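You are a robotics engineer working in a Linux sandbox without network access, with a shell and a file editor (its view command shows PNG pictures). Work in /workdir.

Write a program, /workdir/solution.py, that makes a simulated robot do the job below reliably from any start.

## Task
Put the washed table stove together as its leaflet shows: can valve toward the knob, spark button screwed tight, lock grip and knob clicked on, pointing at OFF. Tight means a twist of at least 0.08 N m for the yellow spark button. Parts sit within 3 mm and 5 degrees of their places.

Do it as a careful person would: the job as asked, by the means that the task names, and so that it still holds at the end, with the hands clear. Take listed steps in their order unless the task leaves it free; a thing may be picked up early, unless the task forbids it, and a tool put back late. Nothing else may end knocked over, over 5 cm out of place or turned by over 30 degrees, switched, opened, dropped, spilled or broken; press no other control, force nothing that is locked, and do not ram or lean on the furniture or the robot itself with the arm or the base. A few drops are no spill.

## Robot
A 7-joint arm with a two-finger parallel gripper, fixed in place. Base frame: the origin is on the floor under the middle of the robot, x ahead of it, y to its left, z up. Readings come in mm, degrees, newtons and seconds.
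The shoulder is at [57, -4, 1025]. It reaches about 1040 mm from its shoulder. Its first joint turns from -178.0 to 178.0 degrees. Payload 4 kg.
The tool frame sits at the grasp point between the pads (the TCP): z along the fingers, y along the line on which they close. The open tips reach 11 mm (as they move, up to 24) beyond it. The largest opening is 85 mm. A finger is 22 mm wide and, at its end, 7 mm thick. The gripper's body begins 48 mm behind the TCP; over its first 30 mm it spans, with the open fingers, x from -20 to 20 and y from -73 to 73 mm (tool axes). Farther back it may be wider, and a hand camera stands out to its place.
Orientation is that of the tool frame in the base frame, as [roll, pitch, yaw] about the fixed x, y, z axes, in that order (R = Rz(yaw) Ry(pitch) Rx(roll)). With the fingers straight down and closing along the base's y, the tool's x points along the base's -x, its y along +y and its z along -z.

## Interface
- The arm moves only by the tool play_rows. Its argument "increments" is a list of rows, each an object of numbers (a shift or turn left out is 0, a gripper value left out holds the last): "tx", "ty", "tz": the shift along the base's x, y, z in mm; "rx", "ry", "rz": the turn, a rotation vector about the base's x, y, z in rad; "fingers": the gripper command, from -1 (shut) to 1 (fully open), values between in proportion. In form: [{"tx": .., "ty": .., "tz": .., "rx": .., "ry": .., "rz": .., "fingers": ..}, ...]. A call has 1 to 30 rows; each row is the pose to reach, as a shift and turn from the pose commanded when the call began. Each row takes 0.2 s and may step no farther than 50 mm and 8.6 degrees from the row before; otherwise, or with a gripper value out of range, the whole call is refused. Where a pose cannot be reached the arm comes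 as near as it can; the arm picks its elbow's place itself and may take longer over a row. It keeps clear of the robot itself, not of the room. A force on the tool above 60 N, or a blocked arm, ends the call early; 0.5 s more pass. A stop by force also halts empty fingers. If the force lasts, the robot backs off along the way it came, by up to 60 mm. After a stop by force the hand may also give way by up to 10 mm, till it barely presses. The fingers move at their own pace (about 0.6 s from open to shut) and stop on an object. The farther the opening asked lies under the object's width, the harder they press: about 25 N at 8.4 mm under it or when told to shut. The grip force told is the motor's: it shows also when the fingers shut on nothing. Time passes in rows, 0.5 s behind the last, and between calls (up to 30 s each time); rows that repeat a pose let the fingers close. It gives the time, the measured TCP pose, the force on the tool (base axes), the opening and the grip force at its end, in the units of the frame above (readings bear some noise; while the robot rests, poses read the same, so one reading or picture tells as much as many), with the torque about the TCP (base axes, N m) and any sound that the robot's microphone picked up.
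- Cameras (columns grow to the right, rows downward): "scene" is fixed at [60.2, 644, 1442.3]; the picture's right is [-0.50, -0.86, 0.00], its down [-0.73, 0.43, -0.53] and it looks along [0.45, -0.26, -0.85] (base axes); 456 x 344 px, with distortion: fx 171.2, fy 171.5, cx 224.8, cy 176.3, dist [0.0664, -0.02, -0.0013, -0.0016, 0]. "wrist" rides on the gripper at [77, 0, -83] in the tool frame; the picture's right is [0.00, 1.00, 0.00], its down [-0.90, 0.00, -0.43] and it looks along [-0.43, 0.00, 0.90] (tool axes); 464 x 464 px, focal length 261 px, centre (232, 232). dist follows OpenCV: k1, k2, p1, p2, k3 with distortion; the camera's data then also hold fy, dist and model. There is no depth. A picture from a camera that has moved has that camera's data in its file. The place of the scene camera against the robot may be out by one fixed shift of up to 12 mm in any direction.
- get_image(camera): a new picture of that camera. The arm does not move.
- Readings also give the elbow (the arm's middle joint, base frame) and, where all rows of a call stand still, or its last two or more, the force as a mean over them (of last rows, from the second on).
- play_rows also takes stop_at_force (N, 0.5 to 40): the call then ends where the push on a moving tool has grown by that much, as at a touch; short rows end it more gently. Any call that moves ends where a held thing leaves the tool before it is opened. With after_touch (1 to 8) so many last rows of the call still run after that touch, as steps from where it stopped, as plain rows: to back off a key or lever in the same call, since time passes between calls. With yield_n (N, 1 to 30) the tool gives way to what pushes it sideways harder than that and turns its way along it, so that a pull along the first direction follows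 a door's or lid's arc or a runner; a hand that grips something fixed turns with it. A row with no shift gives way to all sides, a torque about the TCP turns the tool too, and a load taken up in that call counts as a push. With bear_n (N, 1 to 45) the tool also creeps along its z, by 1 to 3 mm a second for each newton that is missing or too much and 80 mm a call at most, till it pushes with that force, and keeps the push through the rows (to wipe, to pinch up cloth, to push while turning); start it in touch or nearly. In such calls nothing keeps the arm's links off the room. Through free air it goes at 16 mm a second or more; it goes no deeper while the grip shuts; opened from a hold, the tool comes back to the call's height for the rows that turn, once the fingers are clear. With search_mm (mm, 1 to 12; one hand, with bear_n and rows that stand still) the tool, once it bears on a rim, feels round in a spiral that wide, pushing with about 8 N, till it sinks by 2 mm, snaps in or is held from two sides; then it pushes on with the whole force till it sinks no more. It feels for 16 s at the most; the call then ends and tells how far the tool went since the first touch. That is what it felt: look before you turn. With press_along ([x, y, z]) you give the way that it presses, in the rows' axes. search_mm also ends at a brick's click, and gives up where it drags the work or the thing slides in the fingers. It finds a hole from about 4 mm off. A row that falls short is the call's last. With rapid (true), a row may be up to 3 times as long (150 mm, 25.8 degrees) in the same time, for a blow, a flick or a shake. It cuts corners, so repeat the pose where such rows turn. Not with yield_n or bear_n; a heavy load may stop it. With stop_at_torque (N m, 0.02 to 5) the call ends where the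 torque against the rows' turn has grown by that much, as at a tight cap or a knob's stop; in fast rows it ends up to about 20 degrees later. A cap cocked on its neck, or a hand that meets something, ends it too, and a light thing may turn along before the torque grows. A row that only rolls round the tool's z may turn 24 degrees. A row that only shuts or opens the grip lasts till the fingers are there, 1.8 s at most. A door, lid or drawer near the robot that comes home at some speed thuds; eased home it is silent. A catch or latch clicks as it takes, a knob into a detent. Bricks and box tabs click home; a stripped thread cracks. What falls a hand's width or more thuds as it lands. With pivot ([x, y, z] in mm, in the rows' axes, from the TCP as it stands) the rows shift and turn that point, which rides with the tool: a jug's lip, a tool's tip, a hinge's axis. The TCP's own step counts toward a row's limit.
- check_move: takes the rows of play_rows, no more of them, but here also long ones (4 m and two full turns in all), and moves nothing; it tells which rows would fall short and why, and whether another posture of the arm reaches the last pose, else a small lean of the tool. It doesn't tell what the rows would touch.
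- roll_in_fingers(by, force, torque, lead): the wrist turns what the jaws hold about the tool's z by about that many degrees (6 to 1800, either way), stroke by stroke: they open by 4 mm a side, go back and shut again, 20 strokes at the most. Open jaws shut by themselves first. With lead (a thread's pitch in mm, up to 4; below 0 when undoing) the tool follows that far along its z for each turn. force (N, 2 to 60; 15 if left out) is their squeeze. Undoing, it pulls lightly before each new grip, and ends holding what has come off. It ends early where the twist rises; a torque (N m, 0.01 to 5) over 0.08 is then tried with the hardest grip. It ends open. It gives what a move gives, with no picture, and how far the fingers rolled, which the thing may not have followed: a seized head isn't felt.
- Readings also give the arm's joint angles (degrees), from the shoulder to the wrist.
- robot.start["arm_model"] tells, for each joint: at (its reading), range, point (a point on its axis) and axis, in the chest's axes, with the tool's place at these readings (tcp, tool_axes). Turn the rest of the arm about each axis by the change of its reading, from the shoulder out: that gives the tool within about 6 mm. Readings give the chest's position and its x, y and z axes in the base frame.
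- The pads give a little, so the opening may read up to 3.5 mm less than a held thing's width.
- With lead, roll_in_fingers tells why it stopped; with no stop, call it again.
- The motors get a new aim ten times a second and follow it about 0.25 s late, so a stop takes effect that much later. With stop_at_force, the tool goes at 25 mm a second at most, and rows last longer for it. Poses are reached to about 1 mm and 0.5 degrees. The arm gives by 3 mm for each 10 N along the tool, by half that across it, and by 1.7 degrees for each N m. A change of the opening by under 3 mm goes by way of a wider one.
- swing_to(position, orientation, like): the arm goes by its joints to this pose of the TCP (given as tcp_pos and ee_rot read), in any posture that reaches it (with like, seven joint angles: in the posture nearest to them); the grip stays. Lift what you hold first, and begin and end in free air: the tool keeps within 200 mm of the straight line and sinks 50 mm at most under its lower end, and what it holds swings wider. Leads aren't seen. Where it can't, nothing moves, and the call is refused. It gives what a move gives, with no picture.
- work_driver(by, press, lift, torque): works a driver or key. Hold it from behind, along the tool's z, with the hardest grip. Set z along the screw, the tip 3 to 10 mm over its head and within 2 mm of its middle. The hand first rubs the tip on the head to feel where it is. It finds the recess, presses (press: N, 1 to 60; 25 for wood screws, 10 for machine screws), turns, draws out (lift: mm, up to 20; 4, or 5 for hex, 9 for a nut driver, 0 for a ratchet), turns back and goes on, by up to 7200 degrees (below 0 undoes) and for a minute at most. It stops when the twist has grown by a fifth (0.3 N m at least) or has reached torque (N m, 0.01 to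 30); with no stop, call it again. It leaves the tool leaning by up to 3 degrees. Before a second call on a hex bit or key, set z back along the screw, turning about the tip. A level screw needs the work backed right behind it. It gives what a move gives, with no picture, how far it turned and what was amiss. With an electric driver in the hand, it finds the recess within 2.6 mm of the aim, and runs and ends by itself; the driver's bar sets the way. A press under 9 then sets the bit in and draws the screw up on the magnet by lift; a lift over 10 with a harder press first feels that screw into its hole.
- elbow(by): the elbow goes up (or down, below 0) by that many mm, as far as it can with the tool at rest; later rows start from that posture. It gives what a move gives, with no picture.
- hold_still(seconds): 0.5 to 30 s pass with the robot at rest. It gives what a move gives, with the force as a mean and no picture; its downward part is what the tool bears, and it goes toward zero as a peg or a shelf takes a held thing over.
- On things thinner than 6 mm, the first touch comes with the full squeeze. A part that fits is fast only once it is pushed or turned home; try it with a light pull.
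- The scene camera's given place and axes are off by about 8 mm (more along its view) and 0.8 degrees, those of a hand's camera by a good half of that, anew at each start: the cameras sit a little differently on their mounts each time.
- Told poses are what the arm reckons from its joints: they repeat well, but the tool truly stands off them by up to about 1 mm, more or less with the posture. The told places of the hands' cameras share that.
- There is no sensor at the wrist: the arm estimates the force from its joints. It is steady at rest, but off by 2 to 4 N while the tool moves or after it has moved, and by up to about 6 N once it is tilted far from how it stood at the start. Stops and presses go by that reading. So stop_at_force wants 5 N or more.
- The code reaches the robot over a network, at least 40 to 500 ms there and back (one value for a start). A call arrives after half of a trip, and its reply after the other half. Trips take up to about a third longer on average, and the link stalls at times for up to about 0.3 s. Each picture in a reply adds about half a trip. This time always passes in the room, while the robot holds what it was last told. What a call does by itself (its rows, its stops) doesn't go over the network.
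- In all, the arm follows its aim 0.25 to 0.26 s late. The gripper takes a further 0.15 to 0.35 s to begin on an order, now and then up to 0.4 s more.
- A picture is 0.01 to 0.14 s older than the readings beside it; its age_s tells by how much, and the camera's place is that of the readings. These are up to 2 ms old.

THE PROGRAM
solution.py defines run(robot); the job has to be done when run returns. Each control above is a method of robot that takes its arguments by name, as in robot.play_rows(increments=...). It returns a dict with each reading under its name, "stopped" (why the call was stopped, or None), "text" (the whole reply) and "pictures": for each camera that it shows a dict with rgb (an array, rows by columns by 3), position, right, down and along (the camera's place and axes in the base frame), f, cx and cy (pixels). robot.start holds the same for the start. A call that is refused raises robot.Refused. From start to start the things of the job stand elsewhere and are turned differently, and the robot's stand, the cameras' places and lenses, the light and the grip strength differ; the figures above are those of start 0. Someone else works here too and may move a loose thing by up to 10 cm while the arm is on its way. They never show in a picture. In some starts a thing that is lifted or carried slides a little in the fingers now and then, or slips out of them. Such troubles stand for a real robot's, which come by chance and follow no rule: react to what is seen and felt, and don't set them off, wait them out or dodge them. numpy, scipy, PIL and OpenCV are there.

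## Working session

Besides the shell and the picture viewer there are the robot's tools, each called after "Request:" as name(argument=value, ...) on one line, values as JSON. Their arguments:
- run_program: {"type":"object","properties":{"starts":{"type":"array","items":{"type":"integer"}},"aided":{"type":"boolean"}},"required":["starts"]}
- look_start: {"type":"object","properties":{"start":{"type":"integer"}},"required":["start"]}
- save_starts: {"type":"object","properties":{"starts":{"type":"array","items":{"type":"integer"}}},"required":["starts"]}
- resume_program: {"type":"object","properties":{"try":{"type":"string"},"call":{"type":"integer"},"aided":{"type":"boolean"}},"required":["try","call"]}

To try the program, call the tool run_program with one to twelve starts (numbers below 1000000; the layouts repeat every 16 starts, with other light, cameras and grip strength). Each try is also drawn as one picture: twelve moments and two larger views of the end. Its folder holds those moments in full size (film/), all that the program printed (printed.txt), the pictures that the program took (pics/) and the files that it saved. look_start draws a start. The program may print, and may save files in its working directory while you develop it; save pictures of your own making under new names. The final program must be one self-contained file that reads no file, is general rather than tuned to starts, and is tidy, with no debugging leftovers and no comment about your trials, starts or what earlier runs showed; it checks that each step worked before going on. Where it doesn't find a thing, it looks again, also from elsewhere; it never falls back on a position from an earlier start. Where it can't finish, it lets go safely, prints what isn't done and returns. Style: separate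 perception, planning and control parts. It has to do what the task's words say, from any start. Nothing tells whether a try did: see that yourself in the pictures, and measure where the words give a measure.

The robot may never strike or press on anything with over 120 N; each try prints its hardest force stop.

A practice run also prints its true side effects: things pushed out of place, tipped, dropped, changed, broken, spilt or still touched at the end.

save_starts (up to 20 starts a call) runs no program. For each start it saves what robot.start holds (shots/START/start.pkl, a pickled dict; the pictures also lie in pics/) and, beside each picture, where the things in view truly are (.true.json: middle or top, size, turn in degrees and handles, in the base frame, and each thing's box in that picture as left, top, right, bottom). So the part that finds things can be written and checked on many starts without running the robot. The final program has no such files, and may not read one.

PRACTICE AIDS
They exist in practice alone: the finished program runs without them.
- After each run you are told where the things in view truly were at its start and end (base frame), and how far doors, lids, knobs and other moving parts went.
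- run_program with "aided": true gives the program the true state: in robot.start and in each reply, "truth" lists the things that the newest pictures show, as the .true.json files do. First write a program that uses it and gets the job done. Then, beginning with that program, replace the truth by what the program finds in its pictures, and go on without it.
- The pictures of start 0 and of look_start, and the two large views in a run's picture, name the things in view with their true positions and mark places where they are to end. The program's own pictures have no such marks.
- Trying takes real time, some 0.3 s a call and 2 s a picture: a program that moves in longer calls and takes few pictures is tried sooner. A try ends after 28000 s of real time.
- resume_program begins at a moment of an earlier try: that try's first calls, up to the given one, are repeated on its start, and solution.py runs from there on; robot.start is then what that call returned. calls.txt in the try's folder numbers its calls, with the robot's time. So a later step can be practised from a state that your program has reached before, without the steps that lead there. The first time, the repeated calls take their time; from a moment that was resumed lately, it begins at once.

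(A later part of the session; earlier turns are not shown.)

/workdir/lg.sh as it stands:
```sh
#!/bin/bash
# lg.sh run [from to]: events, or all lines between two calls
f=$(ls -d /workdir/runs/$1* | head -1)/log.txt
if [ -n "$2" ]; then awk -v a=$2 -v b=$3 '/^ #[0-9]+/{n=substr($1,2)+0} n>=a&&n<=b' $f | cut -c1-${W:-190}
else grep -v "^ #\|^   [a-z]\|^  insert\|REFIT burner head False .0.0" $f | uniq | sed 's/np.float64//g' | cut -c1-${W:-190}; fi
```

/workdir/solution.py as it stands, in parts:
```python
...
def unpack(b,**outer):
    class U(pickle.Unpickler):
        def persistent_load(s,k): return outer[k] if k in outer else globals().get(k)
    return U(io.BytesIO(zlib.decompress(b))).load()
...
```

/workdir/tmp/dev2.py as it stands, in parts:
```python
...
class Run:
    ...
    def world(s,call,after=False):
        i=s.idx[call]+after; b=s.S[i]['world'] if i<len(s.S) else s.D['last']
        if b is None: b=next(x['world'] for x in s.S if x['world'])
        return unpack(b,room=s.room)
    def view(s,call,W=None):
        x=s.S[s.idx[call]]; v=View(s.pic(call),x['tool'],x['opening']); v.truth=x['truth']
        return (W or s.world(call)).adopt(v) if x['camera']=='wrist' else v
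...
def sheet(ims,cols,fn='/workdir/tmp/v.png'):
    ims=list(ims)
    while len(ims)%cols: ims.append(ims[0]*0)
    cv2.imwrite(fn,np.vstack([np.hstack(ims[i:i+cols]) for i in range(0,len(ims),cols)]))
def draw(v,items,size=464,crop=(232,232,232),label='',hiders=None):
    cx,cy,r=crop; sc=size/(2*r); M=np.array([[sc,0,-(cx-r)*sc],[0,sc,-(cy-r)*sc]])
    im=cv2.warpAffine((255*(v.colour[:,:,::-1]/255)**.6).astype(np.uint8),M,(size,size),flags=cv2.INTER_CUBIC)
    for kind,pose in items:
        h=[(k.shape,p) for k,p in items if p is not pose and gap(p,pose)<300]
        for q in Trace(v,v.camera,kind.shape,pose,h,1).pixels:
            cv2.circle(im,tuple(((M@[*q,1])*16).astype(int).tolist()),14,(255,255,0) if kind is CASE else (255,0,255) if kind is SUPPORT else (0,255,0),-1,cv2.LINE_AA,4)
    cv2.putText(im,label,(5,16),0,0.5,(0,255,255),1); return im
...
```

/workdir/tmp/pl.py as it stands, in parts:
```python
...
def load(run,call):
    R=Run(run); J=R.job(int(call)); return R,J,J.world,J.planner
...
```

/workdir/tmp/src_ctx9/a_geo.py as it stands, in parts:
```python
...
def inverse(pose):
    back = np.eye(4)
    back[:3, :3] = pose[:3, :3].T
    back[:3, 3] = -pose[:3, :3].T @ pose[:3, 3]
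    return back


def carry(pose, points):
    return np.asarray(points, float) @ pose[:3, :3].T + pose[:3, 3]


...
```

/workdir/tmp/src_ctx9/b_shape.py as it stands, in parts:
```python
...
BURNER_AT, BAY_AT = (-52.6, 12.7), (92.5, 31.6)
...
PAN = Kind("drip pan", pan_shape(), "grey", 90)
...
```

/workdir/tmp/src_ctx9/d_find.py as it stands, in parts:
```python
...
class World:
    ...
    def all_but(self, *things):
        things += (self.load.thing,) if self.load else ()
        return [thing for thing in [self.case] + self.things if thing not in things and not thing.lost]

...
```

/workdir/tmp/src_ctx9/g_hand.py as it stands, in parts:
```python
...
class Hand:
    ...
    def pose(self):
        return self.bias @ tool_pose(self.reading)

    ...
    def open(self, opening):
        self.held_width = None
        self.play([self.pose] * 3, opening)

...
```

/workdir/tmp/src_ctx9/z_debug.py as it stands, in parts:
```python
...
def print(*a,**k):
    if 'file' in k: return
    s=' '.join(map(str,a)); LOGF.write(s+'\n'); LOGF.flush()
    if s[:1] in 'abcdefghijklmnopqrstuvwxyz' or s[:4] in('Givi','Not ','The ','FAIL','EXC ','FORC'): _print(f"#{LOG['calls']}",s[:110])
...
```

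```bash
cd /workdir && sed -n 330,600p src/d_find.py
```

```text
        The last number widens the thing: a bright background eats into its outline, which would pass for distance.
        """
        pivot = shift(*self.touch) @ turn(y=np.degrees(np.arctan2(-view.tool[2, 0], -view.tool[2, 2])))

        def moved(numbers):
            return pivot @ twist(numbers[:6]) @ inverse(pivot) @ held

        def shown(numbers):
            return view.tool @ np.diag([1, 1 + numbers[6] / self.half_width, 1, 1]) @ moved(numbers)

        numbers = fit_edges([(view, self.imprint, hiders)], lambda numbers: [(view.camera, shown(numbers))],
                            spread, reach, np.array([0, 0, slide, 0, swing, 0, 0], float))[0]
        trace = Trace(view, view.camera, self.imprint, shown(numbers), hiders, 3.5)
        offsets, strength = trace.peaks(np.zeros(len(trace.points)), 1.0)
        telling = 0.1 + trace.normals[:, 1] ** 2
        like = telling @ (strength * np.exp(-(offsets / 1.5) ** 2)) / (telling.sum() + 3)
        return like - 0.015 * np.hypot(min(numbers[2], numbers[2] / 4), 1.4 * np.sqrt(abs(numbers[4]))), moved(numbers)

    def follow(self, view, hiders):
        like, held = max((self.fit(pose, view, hiders, 0, self.CREEP) for pose in (self.held, self.gripped)),
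                         key=lambda fit: fit[0])
        starts = [(6, 0, 0), (25, 0, 0)] + [(4, *start) for start in itertools.product((0, 4, 8), range(-8, 9, 4))]
        if like < 0.45:
            starts += [(4, *start) for start in itertools.product(range(0, 21, 4), range(-30, 31, 6))]
        far_like, far = max((self.fit(self.held, view, hiders, reach, self.SLIDE, slide, swing)
                             for reach, slide, swing in starts), key=lambda fit: fit[0])
        if far_like > max(like + 0.12, 0.3):
            self.held = far
        elif like > 0.25:
            self.held = held


class World:
    """Where the stove and the parts are, and what else stands on the table."""
    SLICE, SPAN = 45.0, 140.0

    def __init__(self, mount, case):
        self.mount, self.case, self.things = mount, Thing(CASE, case), []
        self.table, self.load, self.phantoms = case[2, 3], None, []
        self.corner, self.room, self.ground = np.eye(4), None, None

    def adopt(self, view):
        view.camera = view.told @ self.mount
        view.load = [(self.load.thing.kind.shape, view.tool @ self.load.held)] if self.load else []
        return view

    def all_but(self, *things):
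        things += (self.load.thing,) if self.load else ()
        return [thing for thing in [self.case] + self.things if thing not in things and not thing.lost]

    def riders(self, thing):
        return [other for other in self.things if other.seat] if thing is self.case else []

    def near(self, point, distance, *without):
        return [thing for thing in self.all_but(*without)
                if np.linalg.norm((thing.middle - point)[:2]) < thing.kind.radius + distance]

    def hiders(self, point, *without):
        return [(thing.kind.shape, thing.pose) for thing in self.near(point, 170, *without)]

    def on_stove(self, thing):
        return (np.abs(carry(inverse(self.case.pose), thing.middle)) <= np.abs(CASE.corners).max(axis=0))[:2].all()

    def on_table(self, x, y, yaw=0.0):
        return flat(x, y, self.table, yaw)

    def place(self, thing, pose):
        """Notes the new pose of a thing; what is fitted to the case goes with the case."""
        for rider in self.riders(thing):
            rider.pose = pose @ inverse(thing.pose) @ rider.pose
        thing.pose = pose

    def taken(self, kind, pose, *without):
        """Whether another thing is already where this one would be."""
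        inner = carry(pose, kind.filling)
        return any((shape.distance(carry(inverse(place), inner)) < 1.0).mean() > 0.15
                   for shape, place in self.hiders(carry(pose, kind.middle), *without))

    def candidates(self, kind, chart, rests, count, *without):
        """Places where the chart and its views bear out this kind of thing, as (merit, pose)."""
        found = sorted((pair for rest in rests for pair in chart.search(kind, rest, count)), key=lambda pair: -pair[0])
        for score, pose in found[:2 * count]:
            views = best_views(chart.views, carry(pose, kind.middle), 4)
            if score > 0.12 and views and not self.taken(kind, pose, *without):
                hiders = self.hiders(pose[:3, 3], *without)
                if kind is KNOB and tilt_of(pose) < 10:
                    pose = pointed(settle(kind, pose, views, hiders, 3)[0], views)
                pose, like = max((settle(kind, pose @ turn(z=yaw), views, hiders, 3)
                                  for yaw in ((0, 180) if kind is SUPPORT else (0,))), key=lambda fit: fit[1].strict)
                if like.strict > FAINT and score * like.strict > kind.merit:
                    yield score * like.strict, pose

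    def missing(self):
        return [kind for kind, count in LOOSE.items() if sum(thing.kind is kind for thing in self.things) < count]

    def take_stock(self, views):
        """Finds the things that are still missing, the clearest first."""
        chart = Chart(views, self.case.pose @ shift(50, -50), 640, 360)
        found = [(merit, kind, pose) for kind in self.missing()
                 for merit, pose in self.candidates(kind, chart, kind.usual_rests, LOOSE[kind] + 3)]
        for _, kind, pose in sorted(found, key=lambda entry: -entry[0]):
            if kind in self.missing() and not self.taken(kind, pose):
                self.things.append(Thing(kind, pose))

    def shown(self, thing, view, step=(0, 0, 0)):
        """How many edge points of a thing the view should show, or would after this step of the hand."""
        back = shift(*np.negative(step))
        hiders = [(shape, back @ pose) for shape, pose in self.hiders(thing.middle, thing)] + view.load
        return len(Trace(view, view.camera, thing.kind.shape, back @ thing.pose, hiders, 1).points)

    def in_sight(self, thing, views):
        """Whether the views should show enough of a thing to tell if it is there."""
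        enough = min(0.12 * len(thing.kind.shape.points), 100)
        return sum(self.shown(thing, view) for view in views) > enough * len(views)

    def refit(self, thing, views, reach=8, spread=(4, 4, 0, 0, 0, 4), trust=1.0):
        """Follows a thing that is about where it was; returns how well the views show it there."""
        pose, like = settle(thing.kind, thing.pose, views, self.hiders(thing.middle, thing), reach, spread)
        if misturned(thing.kind, pose, views):
            return 0.0
        if like.mild >= SHOWN:
            self.place(thing, blend(thing.pose, pose, trust))
        return like.mild

    def follow_case(self, views):
        """Whether the views show the stove just where it was, or else, and much better, near there."""
        stayed, moved = (settle(CASE, self.case.pose, views, self.hiders(self.case.middle, self.case), *how)
                         for how in ((0, (0.3, 0.3, 0, 0, 0, 0.1)), (8, (2, 2, 0, 0, 0, 0.5))))
        pose, like = moved if moved[1].edges > stayed[1].edges + 0.15 else stayed
        if like.mild >= FAINT:
            self.place(self.case, pose)
        return like.mild >= FAINT

    def seen_through(self, thing, pose, views):
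        """Whether the views show the edges that a thing at this pose would hide."""
        hiders, on_edge = self.hiders(carry(pose, thing.kind.middle), thing), []
        for view, (shape, place) in itertools.product(views, hiders):
            trace = Trace(view, view.camera, shape, place, [other for other in hiders if other[1] is not place], 3.5)
            offsets, strength = trace.peaks(np.zeros(len(trace.points)), 0.8)
            back = inverse(pose)
            hidden = thing.kind.shape.hides(carry(back, view.camera[:3, 3]), carry(back @ place, trace.points), -1.0)
            on_edge.extend((strength * (np.abs(offsets) < trace.slack))[hidden])
        return np.sum(on_edge) > 0.42 * (len(on_edge) + 5)

    def sits(self, thing, seat, views):
        """Whether the views show a thing in its seat, rather than nowhere or askew."""
        hiders = self.hiders(seat[:3, 3], thing)
        snug, askew = (settle(thing.kind, seat, views, hiders, 6, spread) for spread in (SNUG, ASKEW))
        pose, like = askew if askew[1].edges > snug[1].edges + 0.1 else snug
        if (like.mild < SHOWN or not thing.kind.fits(pose, seat) or misturned(thing.kind, pose, views)
                or like.edges < 0.7 and self.seen_through(thing, pose, views)):
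            return False
        thing.pose = pose
        return True

    def recover_case(self, views):
        """Searches for the stove round where it was; returns whether it is found."""
        chart = Chart(views, self.on_table(*self.case.middle[:2]), 130 + CASE.radius, 130 + CASE.radius)
        found = list(self.candidates(CASE, chart, CASE.rests, 4, self.case, *self.riders(self.case)))
        if found:
            self.place(self.case, max(found, key=lambda pair: pair[0])[1])
        return bool(found)

    def rested(self, kind, pose):
        """The pose laid exactly into a rest on the table that it is near, or None."""
        for rest in kind.rests:
            error, middle = pose @ inverse(rest), carry(rest, kind.middle)
            x, y, z = carry(pose, kind.middle)
            if tilt_of(error) < 3 + 200 / kind.radius and abs(z - self.table - middle[2]) < 3.5:
                return self.on_table(x, y, yaw_of(error)) @ shift(*-middle[:2]) @ rest
        return None

    def doubt(self, thing, pose):
        """How unlikely it is that a thing lies so: afloat, in something, upside down, or where none was felt."""
        kind, middle = thing.kind, carry(pose, thing.kind.middle)
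        height = carry(pose, kind.corners)[:, 2].min() - self.table
        afloat = min(height, apart(kind.shape, kind.skin, pose, self.all_but(thing)))
        inside = self.taken(kind, pose, thing) + max(0, -0.07 * (height + 1.2)) + 0.2 * (self.room_for([middle]) < 5)
        missed = sum(np.linalg.norm(middle - phantom) < 15 for phantom in self.phantoms)
        return np.clip(0.04 * (afloat - 2.5), 0, 0.3) + inside + 0.04 * (tilt_of(pose) > 130) + 0.1 * missed

    def examine(self, thing, pose, views):
        """Fits a thing freely near a rough pose; returns how well the views bear it out, and its pose."""
        kind, hiders = thing.kind, self.hiders(carry(pose, thing.kind.middle), thing)
        for reach in (6, 3):
            pose, like = settle(kind, pose, views, hiders, reach, (4, 4, 4) + (200 / kind.radius,) * 3)
        if kind.round and tilt_of(pose) > 1:
            pose = pose @ turn(z=np.degrees(np.arctan2(-pose[2, 1], -pose[2, 0])))
        if (rested := self.rested(kind, pose)) is not None:
            rested, rested_like = settle(kind, rested, views, hiders, 3)
            if rested_like.edges > like.edges - 0.06:
                return rested_like.strict + 0.06 - self.doubt(thing, rested), rested
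        return like.strict - self.doubt(thing, pose), pose

    def recover(self, thing, views, point, seats):
        """Searches round a point for a thing that may lie in any way, or in a seat; returns how clearly it shows."""
        def empty_seat(like, pose):
            return (FAINT < like < 0.75 and any(kind.astray(pose, seat)[0] < 10 for seat in seats)
                    and self.seen_through(thing, pose, views))

        kind, near = thing.kind, self.near(point, self.SPAN + 60, thing)
        height = max([carry(other.pose, other.kind.corners)[:, 2].max() - self.table for other in near] + [0])
        volume = Volume(kind, views, [(other.kind.shape, other.pose) for other in near], np.r_[point[:2], self.table],
                        self.SPAN, min(height, 100) + kind.radius + 10)
        step, tried = np.degrees(2.4 * volume.cell / kind.radius), []
        fits = [(0.0, thing.pose), self.examine(thing, thing.pose, views)]
        for seat in seats:
            pose, like = settle(kind, seat, views, self.hiders(seat[:3, 3], thing), 3, SNUG)
            fits.append((like.strict + (0.08 if gap(thing.pose, seat) < 10 else -0.08), pose))
        for least, most in ((0, 20), (20, 50)):
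            found = sorted(map(volume.search, kind.attitudes(step, least, most)), key=lambda pair: -pair[0])
            fresh = (pose for score, pose in found[:300] if score > 0.8 * found[0][0]
                     and all(max(np.divide(kind.astray(pose, other), (8, 16))) > 1 for other in tried)
                     and not self.taken(kind, pose, thing))
            for pose in itertools.islice(fresh, 12):
                tried.append(pose)
                fits.append(self.examine(thing, pose, views))
            fits += [self.examine(thing, pose, views) for _, pose in heapq.nlargest(2, fits, key=lambda fit: fit[0])]
            like, pose = next(fit for fit in sorted(fits, key=lambda fit: -fit[0]) if not empty_seat(*fit))
            if like > CLEAR:
                break
        thing.lost = like <= FAINT
        if not thing.lost:
            thing.pose = pointed(pose, views) if kind is KNOB and tilt_of(pose) < 50 else pose
        return like

    def map_obstacles(self, views):
        """Marks, slice by slice above the table, what no view shows as bare table or as a known thing."""
        chart = Chart(views, self.case.pose @ shift(50, -50), 700, 450)
        bare = [view.bare() for view in views]
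        known = [np.maximum(mask, cv2.dilate(np.float32(np.max([view.silhouette(thing.kind.shape, thing.pose)
                 for thing in self.all_but()], axis=0)), np.ones((15, 15)))) for view, mask in zip(views, bare)]

        def share(masks, height):
            level = int(height / chart.LAYER)
            weights = chart.weights(level)
            seen = sum(weights)
            return sum(chart.warp(view, mask, level, 1) * weight
                       for view, mask, weight in zip(views, masks, weights)) / (seen + 1e-6), seen > 0.2

        labels = ndimage.label(ndimage.binary_opening(share(known, 0)[0] > 0.5, iterations=3))[0]
        large = np.flatnonzero(np.bincount(labels.ravel())[1:] * chart.CELL ** 2 > 250 ** 2) + 1
        filled = np.zeros(labels.shape, np.uint8)
        if len(large):
            cv2.fillConvexPoly(filled, cv2.convexHull(np.argwhere(np.isin(labels, large))[:, ::-1].astype(np.int32)), 1)
        filled, slices = filled > 0, []
        for height in self.SLICE * np.arange(1, 4):
            free, seen = share(known, height)
            filled = filled & (free < 0.25) & (seen | bool(slices))
            solid = ndimage.binary_opening(ndimage.binary_closing(filled, iterations=2), iterations=4)
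            solid[0, 0] = True
            slices.append((ndimage.distance_transform_edt(~solid) - ndimage.distance_transform_edt(solid)) * chart.CELL)
        self.corner, self.room = chart.corner, np.array(slices)
        self.ground = ConvexHull(np.concatenate([carry(thing.pose, thing.kind.corners)[:, :2]
                                                 for thing in self.all_but()])).equations

    def over_table(self, point, margin):
        """Whether a point is, by this margin, within the outline of where the things first stood."""
        return (self.ground @ [*point[:2], 1]).max() < -margin

    def room_for(self, points):
        """How far the points keep from the obstacles; below zero if they reach into one."""
        x, y, z = carry(inverse(self.corner), points).T
        index = np.array([z / self.SLICE - 1, y / Chart.CELL, x / Chart.CELL]).astype(int)
        index = np.clip(index, 0, np.array(self.room.shape)[:, None] - 1)
        return np.maximum(self.room[tuple(index)], z - 200).min()
```

```bash
cd /workdir && cat tmp/judge.py; OMP_NUM_THREADS=1 timeout 500 python tmp/judge.py 020_start48 020_start50 020_start51 020_start52 020_start53 020_start54 020_start55 020_start56 020_start57 020_start58 020_start59 2>&1 | cut -c1-260 | tail -40
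```

```text
# judge.py run-prefix : last truth of each part in the stove frame against the nominal seats (aided runs)
from dev2 import *
for d in sorted(glob.glob(f'/workdir/runs/{sys.argv[1]}*')):
    R=Run(os.path.basename(d)); W=unpack(R.D['last'],room=R.room); out=[]
    last={}
    for x in R.S:
        for t in x['truth'] or []: last[t['name'],t.get('id',t.get('key',''))]=t
    tc=[t for x in R.S for t in x['truth'] or [] if 'stove case' in t['name']][-1]; C=flat(*tc['centre'][:2],740,yaw_of(W.case.pose))
    for th in W.things:
        if not th.seat: continue
        host={CAP:shift(*BURNER_AT,DECK),RING:shift(*BURNER_AT,DECK)}.get(th.kind)
        if th.kind is SUPPORT: host=next(t for t in W.things if t.kind is PAN).seat.pose
        want=C@(host if host is not None else np.eye(4))@th.seat.pose; mid=carry(want,th.kind.middle); best=None
        for x in R.S:
            for t in x['truth'] or []:
                if any(k in t['name'] and K is th.kind for k,K in KEY.items()) and np.linalg.norm(mid-t['centre'])<25: best=t
        if not best: out.append(th.kind.name[-5:]+':?'); continue
        e=C[:3,:3].T@(np.array(best['centre'])-mid); dy=wrap(best['yaw']-yaw_of(want)-90*(th.kind is KNOB),th.kind.period) if th.kind.period else 0
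        out+=[f"{th.kind.name[-4:]}({e[0]:.1f},{e[1]:.1f},{e[2]:.1f}|{best['tilt']-tilt_of(want):.0f},{dy:.0f})"]*bool(np.linalg.norm(e)>1.9 or abs(dy)>2 or abs(best['tilt']-tilt_of(want))>2)
    print(d[-7:],' '.join(out).replace('-0.0','0').replace('0.0','0').replace('-0,','0,').replace('-0)','0)'))
start48 
```

```bash
cd /workdir && OMP_NUM_THREADS=1 timeout 550 python tmp/judge.py 02[01] 2>&1 | cut -c1-260 | tail -40; python - <<'E'
import json,glob
f=sorted(glob.glob('/workdir/shots/0/**/*.true.json',recursive=True))[0]
print(f, open(f).read()[:1500])
E
```

```text
start48 
start49 
start50 
start51 ring(-2.4,-0.8,0.5|0,0) port(-2.7,-0.6,0.5|0,0) port(-2.2,-0.6,0.5|0,0) port(-2.0,-0.4,0.5|0,0)
start52 ring(0.4,-1.8,0.5|0,0)
start53 
start54 
start55 port(2.2,1.2,0.5|0,0)
start56 ring(1.4,2.1,0.5|0,0)
start57 
start58 
start59 
Traceback (most recent call last):
  File "/workdir/tmp/judge.py", line 4, in <module>
    R=Run(os.path.basename(d)); W=unpack(R.D['last'],room=R.room); out=[]
  File "/workdir/tmp/dev2.py", line 8, in __init__
    s.dir=glob.glob(f'/workdir/runs/{name}*')[0]; s.D=pickle.load(open(s.dir+'/shots.pkl','rb')); s.S=s.D['shots']
                                                                  ~~~~^^^^^^^^^^^^^^^^^^^^^^^^^
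FileNotFoundError: [Errno 2] No such file or directory: '/workdir/runs/021_start60/shots.pkl'
/workdir/shots/0/pics/000_scene.true.json {"time_s": 0.0, "things": [{"name": "red stove case", "centre": [446.0, 595.0, 777.0], "size": [290.0, 210.0, 74.0], "yaw": -48.0, "tilt": 0, "foot_top_z": [740.0, 814.0], "box": [153, 152, 226, 226]}, {"name": "steel drip pan", "centre": [260.0, 789.0, 749.0], "size": [172.0, 172.0, 18.0], "yaw": -39.0, "tilt": 0, "foot_top_z": [740.0, 758.0], "box": [132, 223, 195, 282]}, {"name": "grey burner head", "centre": [73.0, 751.0, 757.0], "size": [54.0, 54.0, 34.0], "yaw": 56.0, "tilt": 50, "foot_top_z": [722.0, 793.0], "box": [186, 291, 203, 310]}, {"name": "brass burner cap", "centre": [216.0, 549.0, 748.0], "size": [52.0, 52.0, 16.0], "yaw": -147.0, "tilt": 0, "foot_top_z": [740.0, 756.0], "box": [222, 221, 234, 235]}, {"name": "black wind ring", "centre": [161.0, 624.0, 753.0], "size": [88.0, 88.0, 26.0], "yaw": -45.0, "tilt": 0, "foot_top_z": [740.0, 766.0], "box": [205, 237, 230, 265]}, {"name": "pot support", "centre": [115.0, 555.0, 764.0], "size": [58.0, 12.0, 48.0], "yaw": 137.0, "tilt": 0, "foot_top_z": [740.0, 788.0], "box": [237, 242, 244, 262]}, {"name": "pot support", "centre": [412.0, 385.0, 764.0], "size": [58.0, 12.0, 48.0], "yaw": 33.0, "tilt": 0, "foot_top_z": [740.0, 788.0], "box": [231, 168, 244, 177]}, {"name": "pot support", "centre": [262.0, 479.0, 764.0], "size": [58.0, 12.0, 48.0], "yaw": -30.0, "tilt": 0, "foot_top_z": [740.0, 788.0], "box": [235, 201, 239, 214]}, {"name": "pot support", "centre": [398.0, 287.0, 764.0], "size": [58.0, 12.0, 48.0], "yaw"
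```

```bash
cd /workdir && cat tmp/dev2.py && cat > tmp/panoff.py <<'E'
from dev2 import *
for d in sorted(glob.glob(f'/workdir/runs/02[012]*')):
    if not os.path.exists(d+'/shots.pkl'): continue
    R=Run(os.path.basename(d)); S=R.S
    idx=[i for i,x in enumerate(S) if x['tag']=='drip pan']
    nxt=[i for i,x in enumerate(S) if x['tag']=='burner head']
    if not nxt: continue
    W=unpack(S[nxt[0]]['world'],room=R.room); Wl=unpack(R.D['last'],room=R.room)
    def off(W):
        p=next(t for t in W.things if t.kind is PAN); return carry(inverse(W.case.pose),p.pose[:3,3])[:2]-BURNER_AT
    tr=None
    tc=[t for x in S[:nxt[-1]] for t in x['truth'] or [] if 'stove case' in t['name']]; tp=[t for x in S[:nxt[-1]] for t in x['truth'] or [] if 'drip pan' in t['name']]
    if tc: tr=W.case.pose[:2,:2].T@(np.array(tp[-1]['centre'][:2])-tc[-1]['centre'][:2])-BURNER_AT
    print(d[-7:],off(W).round(1),off(Wl).round(1),tr if tr is None else tr.round(1))
E
cd tmp && OMP_NUM_THREADS=1 timeout 550 python panoff.py
```

```text
import pickle,sys,os,glob,json
for f in sorted(glob.glob('/workdir/src/[a-x]_*.py'))+['/workdir/src/y_pack.txt']: exec(open(f).read())
np.set_printoptions(precision=2,suppress=True,linewidth=200)
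def r1(x): return np.round(np.array(x,float),1).tolist()
def r2(x): return np.round(np.array(x,float),2).tolist()
class Run:
    def __init__(s,name):
        s.dir=glob.glob(f'/workdir/runs/{name}*')[0]; s.D=pickle.load(open(s.dir+'/shots.pkl','rb')); s.S=s.D['shots']
        s.files=sorted((f for f in glob.glob(s.dir+'/pics/*.png') if not os.path.basename(f).startswith('000')),key=lambda f:int(os.path.basename(f).split('_')[0]))
        s.idx={x['call']:i for i,x in enumerate(s.S)}; s.room=None if s.D['room'] is None or s.D['room'] is False else s.D['room'].astype(float)
        s.calls=list(s.idx)
    def pic(s,call):
        f=s.files[s.idx[call]]; d=json.load(open(f[:-4]+'.json')); d['rgb']=cv2.imread(f)[:,:,::-1].copy()
        assert np.abs(np.array(d['position'])-s.S[s.idx[call]]['told'][:3,3]).max()<0.3
        return d
    def world(s,call,after=False):
        i=s.idx[call]+after; b=s.S[i]['world'] if i<len(s.S) else s.D['last']
        if b is None: b=next(x['world'] for x in s.S if x['world'])
        return unpack(b,room=s.room)
    def view(s,call,W=None):
        x=s.S[s.idx[call]]; v=View(s.pic(call),x['tool'],x['opening']); v.truth=x['truth']
        return (W or s.world(call)).adopt(v) if x['camera']=='wrist' else v
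    def job(s,call):
        return unpack(s.D['states'][max(k for k in s.D['states'] if k<=call)],room=s.room)
def sheet(ims,cols,fn='/workdir/tmp/v.png'):
    ims=list(ims)
    while len(ims)%cols: ims.append(ims[0]*0)
    cv2.imwrite(fn,np.vstack([np.hstack(ims[i:i+cols]) for i in range(0,len(ims),cols)]))
def draw(v,items,size=464,crop=(232,232,232),label='',hiders=None):
    cx,cy,r=crop; sc=size/(2*r); M=np.array([[sc,0,-(cx-r)*sc],[0,sc,-(cy-r)*sc]])
    im=cv2.warpAffine((255*(v.colour[:,:,::-1]/255)**.6).astype(np.uint8),M,(size,size),flags=cv2.INTER_CUBIC)
    for kind,pose in items:
        h=[(k.shape,p) for k,p in items if p is not pose and gap(p,pose)<300]
        for q in Trace(v,v.camera,kind.shape,pose,h,1).pixels:
            cv2.circle(im,tuple(((M@[*q,1])*16).astype(int).tolist()),14,(255,255,0) if kind is CASE else (255,0,255) if kind is SUPPORT else (0,255,0),-1,cv2.LINE_AA,4)
    cv2.putText(im,label,(5,16),0,0.5,(0,255,255),1); return im
def truth_of(v,kind,mid):
    c=[t for t in v.truth or [] for k,K in KEY.items() if k in t['name'] and K is kind]
    return min(c,key=lambda t:np.linalg.norm(mid-t['centre'])) if c else None
start48 [-0.3  0.5] [-0.6  0.7] [0.2 0.9]
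start49 [-1.  -0.1] [-0.7  0.6] [-0.2  0.3]
start50 [-0.2 -0.8] [-0.4 -0.8] [-1.2 -0.8]
start51 [-1.   0.6] [-1.  -0.7] [-1.7  1.3]
start52 [-0.4 -1.2] [-0.1 -1.2] [ 0.3 -0.4]
start53 [0.3 0.1] [0.6 0.2] [1.  0.6]
start54 [-0.3 -0.2] [-0.4 -0.1] [-0.9 -0.4]
start55 [-0.6  0.2] [1.  0.4] [-0.5 -0.1]
start56 [-0.7  0.3] [0.2 1.3] [-0.8  0. ]
start57 [0.6 0.2] [0.7 0. ] [ 1.1 -0.1]
start58 [ 0.6 -0.5] [ 0.8 -0.1] [0.8 0.1]
start59 [-0.6 -0.7] [-0.7 -0.7] [-0.6 -0.3]
start62 [0.3 0.6] [0.5 0.3] [0.4 1.7]
start63 [-0.2 -0.1] [-0.2 -0.2] [0.4 0.4]
start64 [0.4 0.6] [-0.1  0.2] [1.  0.3]
start65 [-0.5 -0.2] [-0.3 -0.1] [-0.9 -0.4]
start66 [0.3 0.4] [ 0.5 -0.2] [0.1 0.6]
start67 [-0.4  0.1] [-0.1 -0.9] [-1.1  0.1]
start68 [ 0.3 -0.6] [0.8 0.1] [1.  0.4]
start69 [-0.5  0.4] [-0.6  0.5] [-0.4  0.8]
start70 [-0.2 -0.2] [-0.5 -0.8] [-0.2  0.3]
start71 [-0.8 -0.4] [-1.1 -1.4] [-0.5 -0.1]
start72 [0.9 0.2] [0.8 0.6] None
start73 [-0.  0.] [ 0.1 -0.3] None
start74 [-0.4  0.8] [-0.2  0.4] None
start75 [-0.4  0.3] [-0.5  0.5] None
start76 [-0.3  0.7] [0.  0.8] None
start77 [-0.9 -0.5] [-1.  -0.9] None
start78 [0.3 0.9] [1.1 0.6] None
start79 [-0.6  0.9] [-1.1  0.8] None
start80 [-0.1  0. ] [-0.5 -0.2] None
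start81 [0.3 0.7] [-0.1  0.4] None
```

```bash
cd /workdir && for r in runs/01[6-9]_* runs/02*; do [ -f $r/log.txt ] || continue; echo -n "$(basename $r): "; awk '/^FORCED DROP/{f=1} /slipped out/{ if(f){printf "F[%s] ",$1 $2}else{printf "%s ",$1 $2}; f=0} /has slid/{printf "slid[%s] ",$1 $2} /^FAILED/{printf "<%s> ",$0}' $r/log.txt | cut -c1-200; echo; done | grep -v ": $" | grep .
```

```text
017_start2: TROUBLEpot <FAILED pot support stopped in row 2: the held thing left the tool; the commanded pose is now the measured one> FAILEDpot <FAILED pot support it slipped out of the fingers> 
018_start23: burnerhead: <FAILED the pot support could not be fitted> <FAILED the can cradle could not be fitted> 
019_start32: F[burnerhead:] F[potsupport:] F[sparkbutton:] F[sparkbutton:] 
019_start34: F[burnercap:] <FAILED the burner cap could not be fitted> F[potsupport:] F[gascan:] windring: <FAILED the wind ring could not be fitted> 
019_start35: drippan: drippan: drippan: F[windring:] F[battery:it] <FAILED the battery could not be fitted> 
019_start36: potsupport: F[potsupport:] <FAILED the pot support could not be fitted> F[cancradle:] 
019_start37: F[gasknob:] 
019_start39: F[cancover:] <FAILED the can cover is not to be found> F[sparkbutton:] 
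019_start44: F[potsupport:] F[cancover:] <FAILED the gas can could not be fitted> F[battery:it] 
019_start47: F[burnercap:] <FAILED the pot support could not be fitted> F[cancradle:] <FAILED the can cradle could not be fitted> 
020_start49: lockgrip: <FAILED the lock grip could not be fitted> 
020_start55: burnerhead: slid[potsupport:] slid[potsupport:] 
020_start56: burnerhead: slid[potsupport:] battery:it 
021_start60: F[drippan:] F[burnerhead:] 
021_start61: drippan: <FAILED the drip pan is not to be found> 
021_start63: F[drippan:] F[windring:] F[potsupport:] 
021_start64: F[drippan:] F[potsupport:] 
021_start65: F[potsupport:] F[cancover:] 
021_start66: F[burnercap:] F[potsupport:] F[cancover:] F[cancover:] F[sparkbutton:] F[gasknob:] 
021_start68: burnercap: potsupport: F[potsupport:] F[potsupport:] cancradle: F[gascan:] F[cancover:] 
021_start69: F[burnercap:] F[potsupport:] F[battery:it] 
021_start70: F[potsupport:] F[potsupport:] slid[windring:] F[windring:] <FAILED the wind ring could not be fitted> F[potsupport:] 
021_start71: F[potsupport:] 
022_start73: drippan: slid[gasknob:] 
```

```bash
cd /workdir && W=200 ./lg.sh 021_start61 28 75 | grep -v " pic$" | cut -c1-200 | head -70
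```

```text
 #28 play_5 t=48 z=1000.5 F=[-0.5 -1.4 -0.9] w=85.2/0.1 q3=-23 q7=-13  
 #30 play_8 t=50 z=1000.6 F=[ 0.2 -1.  -0.3] w=85.2/0.0 q3=-18 q7=-6  
MOUNT [ 1.2  1.5  6.3 -0.1 -0.4 -0.4] case [407.5 623.8 738.5   0.    0.  -39. ] bias [-0.34, 0.43, -0.15] lost []
PLAN #31 drip pan 0s cost 1.4 grip 0.6 w79/85 lean 30>30 tilt 0>0 drop 0  [-288.3, 53.5, 8.9]
 #32 play_5 t=58 z=898.3 F=[-0.5 -0.2  0.1] w=85.2/0.0 q3=-18 q7=-1  
   refit drip pan True [0.8, 1.0] [0.9, -1.1, 0.0, 0.0, 0.0, 0.1] err [1.6, -0.4, -1.6] tilt 0.0/0
 #34 play_6 t=61 z=784.2 F=[-0.6 -0.8 -0.8] w=85.2/0.0 q3=-16 q7=-3  
   refit drip pan True [0.84, 1.0] [0.4, -0.1, 0.0, 0.0, 0.0, -0.0] err [1.9, -0.2, -1.6] tilt 0.0/0
 #36 play_2 t=63 z=776.4 F=[-0.5  0.2  0.6] w=85.2/0.0 q3=-17 q7=-2  
 #37 play_5 t=65 z=758.2 F=[ 0.6 -0.4  0.5] w=85.2/0.0 q3=-16 q7=-2  
 #38 play_3 t=67 z=760.6 F=[ 0.  -0.4  2.8] w=77.2/33.5 q3=-16 q7=-2  
   refit drip pan True [0.83, 1.0] [1.2, 1.1, 0.0, 0.0, -0.1, -0.1] err [2.3, -0.7, -1.6] tilt 0.1/0
 #40 play_4 t=68 z=773.1 F=[ 1.4 -0.7 -2.3] w=77.2/33.5 q3=-16 q7=-2  
 #41 play_2 t=69 z=785.2 F=[ 0.7 -0.6 -1.8] w=77.2/33.5 q3=-16 q7=-2  
 #42 play_17 t=73 z=850.1 F=[ 0.4 -0.3 -1.2] w=77.2/33.3 q3=13 q7=-78  
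   held n=404 0.82/0.82 [0.0, -0.0, -0.0] 0.3deg over seat [-0.3, -0.7, 31.6] err [1.3, -0.9, -2.0] tilt 0.2/0
   REFIT stove case False [0.45, 0.82] [0.6, -0.1, 0.0, 0.0, 0.0, -0.1] err [0.5, -0.2, 1.4] tilt 0.0/0
 #44 play_4 t=75 z=865.3 F=[ 0.  -0.3 -3.2] w=77.2/33.8 q3=13 q7=-77  
 #45 play_2 t=76 z=864.2 F=[ 0.  -0.1 -2.9] w=77.2/33.4 q3=13 q7=-77  
  FIND_STOVE_AGAIN #45
 #47 play_12 t=79 z=975.1 F=[ 0.2  0.3 -2.7] w=77.2/33.4 q3=14 q7=-87  
   held n=404 0.79/0.79 [0.0, -0.0, -0.0] 0.1deg over seat [-210.6, -0.3, 156.6] err [1.0, 0.5, -2.0] tilt 0.3/0
 #49 play_8 t=82 z=974.0 F=[-0.2 -0.3 -3.2] w=77.2/33.8 q3=3 q7=-102  
   held n=404 0.82/0.83 [0.0, -0.0, -0.0] 0.0deg over seat [-210.1, -140.6, 155.5] err [0.5, 0.2, -2.1] tilt 0.6/1
 #51 play_6 t=85 z=974.1 F=[-0.5  0.3 -3.2] w=77.2/34.0 q3=3 q7=-91  
   held n=404 0.83/0.84 [-0.0, -0.0, -0.0] 0.0deg over seat [-140.5, -70.3, 155.7] err [0.2, 0.4, -2.0] tilt 0.4/1
   refit stove case True [0.55, 1.0] [-1.6, -1.9, 0.0, 0.0, 0.0, 0.3] err [-1.9, -0.7, 1.4] tilt 0.0/0
 #53 play_10 t=88 z=849.3 F=[ 0.6  0.5 -2.2] w=77.2/33.5 q3=4 q7=-81  
   held n=404 0.83/0.83 [-0.0, 0.0, 0.0] 0.0deg over seat [-0.1, -0.3, 30.8] err [0.9, -1.2, -1.9] tilt 0.0/0
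   REFIT stove case False [0.38, 1.0] [0.6, 0.2, 0.0, 0.0, 0.0, -0.0] err [-1.9, -0.7, 1.4] tilt 0.0/0
 #55 play_2 t=89 z=846.7 F=[ 0.  -0.6 -2.2] w=77.2/33.9 q3=4 q7=-81  
   held n=404 0.83/0.83 [-0.0, 0.0, -0.0] 0.0deg over seat [0.6, 0.4, 28.2] err [0.6, -0.5, -2.4] tilt 0.0/0
   REFIT stove case False [0.32, 1.0] [0.5, 0.2, 0.0, 0.0, 0.0, -0.0] err [-1.9, -0.7, 1.4] tilt 0.0/0
 #57 play_2 t=91 z=838.0 F=[ 0.1 -1.1 -3.1] w=77.2/33.6 q3=4 q7=-82  
 #58 play_15 t=93 z=832.6 F=[-0.4 -1.2 -0.6] w=77.2/33.9 q3=4 q7=-82 stopped in row 10: the force on the tool changed by as much as was ask 
   SLID n=404 0.51/0.75 [-0.1, 0.0, -0.3] 4.0deg over seat [-0.5, 0.6, 14.7] err [0.5, -0.3, -1.9] tilt 4.2/4
 #60 play_4 t=95 z=838.1 F=[ 0.4 -1.2 -2.6] w=77.2/33.7 q3=1 q7=-78  
 #61 play_15 t=98 z=832.8 F=[ 0.7 -0.4 -2.3] w=77.2/33.6 q3=2 q7=-78 stopped in row 10: the force on the tool changed by as much as was ask 
   SLID n=404 0.49/0.73 [-0.0, -0.0, -0.3] 4.1deg over seat [-1.8, 0.8, 14.6] err [1.2, -0.1, -2.1] tilt 4.3/4
 #63 play_4 t=100 z=838.6 F=[-0.3 -0.9 -1.8] w=77.2/33.7 q3=-1 q7=-74  
 #64 play_16 t=104 z=821.7 F=[-0.3 -0.6  0.3] w=77.2/33.5 q3=-1 q7=-75 stopped in row 16: the force on the tool changed by as much as was ask 
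   SLID n=404 0.57/0.70 [0.0, 0.0, 0.0] 1.4deg over seat [1.8, 0.8, 4.0] err [0.9, -1.1, -1.6] tilt 1.6/2
 #66 play_6 t=106 z=837.0 F=[ 0.5 -0.5 -3.1] w=77.2/33.5 q3=0 q7=-76  
 #67 play_15 t=109 z=821.1 F=[-0.5 -2.   3.4] w=77.2/33.4 q3=0 q7=-76  
   held n=404 0.66/0.71 [-0.1, -0.0, 0.0] 0.5deg over seat [1.3, 0.4, 3.0] err [0.3, -0.5, -1.6] tilt 1.4/2
 #69 play_6 t=112 z=834.1 F=[ 0.3  0.  -1.6] w=77.2/34.0 q3=1 q7=-76  
 #70 play_13 t=114 z=832.4 F=[ 0.4 -0.1 -0.9] w=77.2/33.4 q3=1 q7=-76 stopped in row 7: the force on the tool changed by as much as was aske 
   SLID n=404 0.49/0.71 [-0.0, -0.0, -0.2] 4.2deg over seat [-1.4, 1.0, 14.7] err [0.7, -0.9, -1.9] tilt 4.2/4
  INSERT drip pan False 14 calls
 #72 play_4 t=115 z=847.0 F=[ 0.7  0.  -2.9] w=77.2/33.7 q3=0 q7=-75  
 #73 play_2 t=116 z=858.1 F=[ 0.6 -0.4 -2.1] w=77.2/34.1 q3=0 q7=-75  
  FIND_STOVE_AGAIN #73
 #75 play_9 t=119 z=967.9 F=[-1.3 -0.7 -3. ] w=77.2/33.6 q3=1 q7=-81  
```

```bash
cd /workdir && for s in 72 73 81; do echo == $s; ./lg.sh 022_start$s | grep -v "^PLAN.*cost 0.[0-9] grip 0.0" | cut -c1-160 | head -24; done
```

```text
== 72
MOUNT [-2.2  5.7 18.   0.1 -0.1 -0.2] case [323.2 488.2 739.3   0.    0.  -43.5] bias [0.24, -0.59, -0.04] lost []
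drip pan: it slipped out of the fingers
  LET_GO #42
  REVIEW #45
   RECOVER drip pan 0.76 5s seats 4 [(0.76, 0), (0.76, 0), (0.76, 0), (0.76, 0), (0.66, 0), (0.43, 0)] at [-244.2, 21.2, 8.9] tilt 0.0
   REFIT burner head 0.23 [0.23, 1.0] [-0.1, 0.0, -0.0, 0.0, 0.0, 0.0] tilt 0.1
   REFIT burner head 0.32 [0.32, 1.0] [-0.1, 0.0, -0.0, 0.0, 0.0, 0.0] tilt 0.1
   SLID n=133 0.46/0.74 [0.7, 0.2, 0.5] 0.3deg over seat [0.2, -0.8, 54.6] tilt 0.3
PLAN #171 pot support 1s cost 0.1 grip 0.1 w11.5/29.5 lean 10>10 tilt 0>0 drop 0  [21.0, -170.9, 24.0]
  INSERT pot support True 5 calls
PLAN #219 pot support 1s cost 3.0 grip 2.1 w57.5/75.5 lean 0>0 tilt 0>0 drop 0  [195.4, -170.0, 24.0]
  INSERT pot support True 11 calls
PLAN #278 gas can 6s cost 1.8 grip 0.0 w65/85 lean 70>20 tilt 0>90 drop 11  [270.0, -169.6, 64.8]
   SLID n=142 0.29/0.71 [0.7, -0.1, 1.2] 2.3deg over seat [0.9, 0.3, 76.2] tilt 87.7
  CENTRE #301
PLAN #313 can cover 0s cost 0.1 grip 0.1 w12/30 lean 15>15 tilt 0>0 drop 0  [402.2, 88.2, 22.5]
   SLID n=105 0.17/0.67 [0.0, -0.1, -2.1] 0.2deg over seat [0.0, 0.0, 56.9] tilt 0.2
  INSERT lock grip True 5 calls
   SLID n=75 0.26/0.82 [-0.0, 0.1, -1.8] 1.3deg over seat [0.2, -0.1, 56.3] tilt 1.4
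  REVIEW #447
end: cpu 82 wall 1311 rss 335
== 73
MOUNT [ 1.4 -3.7 -0.4  0.1  0.2  0. ] case [332.6 548.  739.1   0.    0.  -40.3] bias [-0.54, 0.2, -0.33] lost []
PLAN #31 drip pan 1s cost 0.5 grip 0.2 w79/85 lean 20>20 tilt 0>0 drop 0  [-266.0, 66.3, 8.9]
drip pan: it slipped out of the fingers
  LET_GO #43
  REVIEW #46
   RECOVER drip pan 0.89 4s seats 4 [(0.89, 20), (0.89, 20), (0.88, 20), (0.61, 17), (0.54, 16), (0.49, 18)] at [-208.3, 38.7, 50.4] tilt 20.7
PLAN #52 drip pan 1s cost 0.5 grip 0.2 w79/85 lean 20>20 tilt 21>0 drop 0  [-208.3, 38.7, 50.4]
   REFIT burner head 0.11 [0.11, 1.0] [-5.4, 0.2, 0.0, 0.0, 0.0, 0.0] tilt 0.0
burner head: it is not where it was
  LET_GO #82
  REVIEW #85
 REFUSED swing_to it found no way there; nothing moved [87.2, 28.5, -20.4, 95.2, 19.9, 33.9, -16.5] {'position': [-51.4, 574.9, 950.9], 'orientation': [179.5, -
   RECOVER burner head 0.93 3s seats 1 [(0.93, 0), (0.93, 0), (0.93, 0), (0.92, 0), (0.92, 0), (0.73, 26)] at [-307.4, -201.7, 16.9] tilt 0.0
PLAN #161 pot support 2s cost 0.1 grip 0.1 w11.5/29.5 lean 10>10 tilt 0>0 drop 0  [325.8, -161.1, 24.0]
  INSERT pot support True 5 calls
PLAN #233 pot support 1s cost 2.0 grip 1.8 w57.5/75.5 lean 5>5 tilt 0>0 drop 0  [132.1, -262.7, 24.0]
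   SLID n=95 0.06/0.70 [0.3, 0.6, 5.9] 0.9deg over seat [-1.6, 1.3, 34.4] tilt 0.9
PLAN #282 gas can 6s cost 1.2 grip 0.0 w65/85 lean 70>20 tilt 0>90 drop 11  [239.6, -153.9, 64.8]
   SLID n=132 0.25/0.80 [1.3, 0.0, 2.2] 1.3deg over seat [1.0, 1.6, 94.9] tilt 88.6
  CENTRE #306
   SLID n=135 0.51/0.79 [-0.7, 0.1, 0.2] 2.1deg over seat [-1.2, -1.5, 6.8] tilt 2.5
  INSERT can cover False 14 calls
   SLID n=135 0.43/0.73 [-1.9, 0.0, -0.1] 3.1deg over seat [-2.1, -3.0, 4.7] tilt 3.7
  INSERT can cover True 11 calls
== 81
MOUNT [  6.2  -0.4 -13.5   0.2  -0.1  -0. ] case [320.3 588.6 739.6   0.    0.  -43.8] bias [-0.04, 0.48, -0.17] lost []
PLAN #31 drip pan 1s cost 0.8 grip 0.4 w79/85 lean 25>25 tilt 0>0 drop 0  [-312.6, 10.4, 8.9]
drip pan: it slipped out of the fingers
  LET_GO #42
  REVIEW #45
   RECOVER drip pan 0.62 11s seats 4 [(0.62, 11), (0.62, 11), (0.62, 11), (0.62, 11), (0.57, 13), (0.55, 13)] at [-118.9, 15.2, 72.1] tilt 11.2
   RECOVER drip pan 0.86 6s seats 4 [(0.86, 7), (0.86, 7), (0.86, 7), (0.86, 7), (0.43, 17), (0.41, 14)] at [-118.9, 14.5, 76.7] tilt 7.9
PLAN #61 drip pan 2s cost 0.5 grip 0.2 w79/85 lean 12>20 tilt 8>0 drop 0  [-119.0, 14.4, 76.7]
drip pan: it slipped out of the fingers
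  LET_GO #74
  REVIEW #77
   RECOVER drip pan 0.86 3s seats 4 [(0.86, 0), (0.86, 0), (0.6, 1), (0.01, 2)] at [-53.4, 13.8, 72.9] tilt 0.4
PLAN #110 burner head 0s cost 1.6 grip 0.8 w53.5/71.5 lean 10>60 tilt 50>0 drop 0  [-381.1, -131.7, 18.3]
   SLID n=189 0.54/0.75 [-0.5, -0.0, -0.6] 0.0deg over seat [-0.2, -0.3, 33.2] tilt 0.3
   SLID n=147 0.53/0.81 [-0.4, -0.0, -0.2] 3.3deg over seat [-0.4, 0.4, 55.9] tilt 3.0
   SLID n=147 0.66/0.81 [-0.2, 0.0, 0.2] 2.2deg over seat [-0.2, 0.6, 17.4] tilt 2.4
PLAN #181 pot support 1s cost 0.3 grip 0.1 w11.5/29.5 lean 15>15 tilt 0>0 drop 0  [163.2, -170.4, 24.0]
PLAN #205 pot support 0s cost 0.4 grip 0.1 w11.5/29.5 lean 10>10 tilt 0>0 drop 0  [244.3, -182.8, 24.0]
pot support: it slipped out of the fingers
  LET_GO #216
  REVIEW #219
   RECOVER pot support 0.73 7s seats 3 [(0.73, 109), (0.73, 109), (0.73, 109), (0.73, 109), (0.51, 103), (0.37, 89)] at [103.6, -79.8, 71.7] tilt 109.5
PLAN #227 pot support 12s cost 6.5 grip 2.2 w57.5/65.5 lean 59>50 tilt 109>0 drop 0  [103.6, -79.8, 71.7]
 REFUSED swing_to it found no way there; nothing moved [26.6, 51.5, -41.2, 96.7, -65.2, 3.2, -68.1] {'position': [359.8, 617.3, 887.6], 'orientation': [-178.9, 
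```

```bash
cd /workdir/tmp && cat > o2.py <<'E'
from dev2 import *
R=Run(sys.argv[1]); ims=[]
for c in map(int,sys.argv[2].split(',')):
    W=R.world(c,after=True); v=R.view(c,W)
    items=[(t.kind,t.pose) for t in W.all_but()]+([(W.load.thing.kind,v.tool@W.load.held)] if W.load else [])
    ims.append(draw(v,items,560,tuple(map(int,sys.argv[3].split(','))),str(c)))
sheet(ims,2)
E
grep -n "^ #3[67][0-9]" ../runs/022_start76/log.txt | cut -c1-100 | head -20; OMP_NUM_THREADS=1 timeout 200 python o2.py 022_start76 369,374,377,434 232,290,75
```

```text
555: #360 pic
559: #361 play_11 t=629 z=877.1 F=[-0.5  0.1  0.7] w=45.1/0.1 q3=-9 q7=141  
560: #362 pic
562: #363 play_5 t=631 z=800.3 F=[-0.5  0.5 -0.1] w=45.1/0.0 q3=-8 q7=140  
563: #364 pic
565: #365 play_2 t=632 z=794.3 F=[-0.3 -0.1  0.3] w=45.1/0.0 q3=-8 q7=140  
566: #366 play_5 t=634 z=781.3 F=[-1.9 -1.1  6.2] w=45.1/0.0 q3=-8 q7=140  
567: #367 play_3 t=636 z=781.5 F=[-2.  -0.3  6.7] w=28.0/43.0 q3=-8 q7=140  
568: #368 pic
570: #369 play_4 t=637 z=792.3 F=[ 0.7 -1.4 -0.2] w=28.0/42.2 q3=-8 q7=140  
571: #370 play_2 t=638 z=806.2 F=[ 0.5 -0.9 -0.1] w=28.0/42.8 q3=-8 q7=140  
572: #371 play_19 t=643 z=907.8 F=[ 0.1 -0.4  0.4] w=28.0/42.5 q3=-7 q7=104  
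573: #372 pic
577: #373 play_3 t=645 z=875.6 F=[-1.5 -0.6  0.7] w=27.5/42.8 q3=-7 q7=103  
578: #374 pic
582: #375 play_2 t=646 z=866.9 F=[-0.8 -1.   1.1] w=27.5/42.7 q3=-7 q7=103  
583: #376 play_20 t=650 z=849.7 F=[-0.5 -1.6  1. ] w=27.5/43.2 q3=-7 q7=103 stopped in row 17: the f
584: #377 pic
586: #378 play_6 t=653 z=866.4 F=[-0.5  0.   1.1] w=27.5/43.1 q3=-8 q7=103  
587: #379 play_20 t=656 z=849.6 F=[-0.6 -0.1  2. ] w=27.5/42.4 q3=-8 q7=102 stopped in row 16: the fTraceback (most recent call last):
  File "/workdir/tmp/o2.py", line 4, in <module>
    W=R.world(c,after=True); v=R.view(c,W)
  File "/workdir/tmp/dev2.py", line 17, in world
    i=s.idx[call]+after; b=s.S[i]['world'] if i<len(s.S) else s.D['last']
      ~~~~~^^^^^^
KeyError: 369
```

```bash
cd /workdir/tmp && OMP_NUM_THREADS=1 timeout 200 python o2.py 022_start76 368,374,377,434 232,300,75
```

```text
(no output)
```

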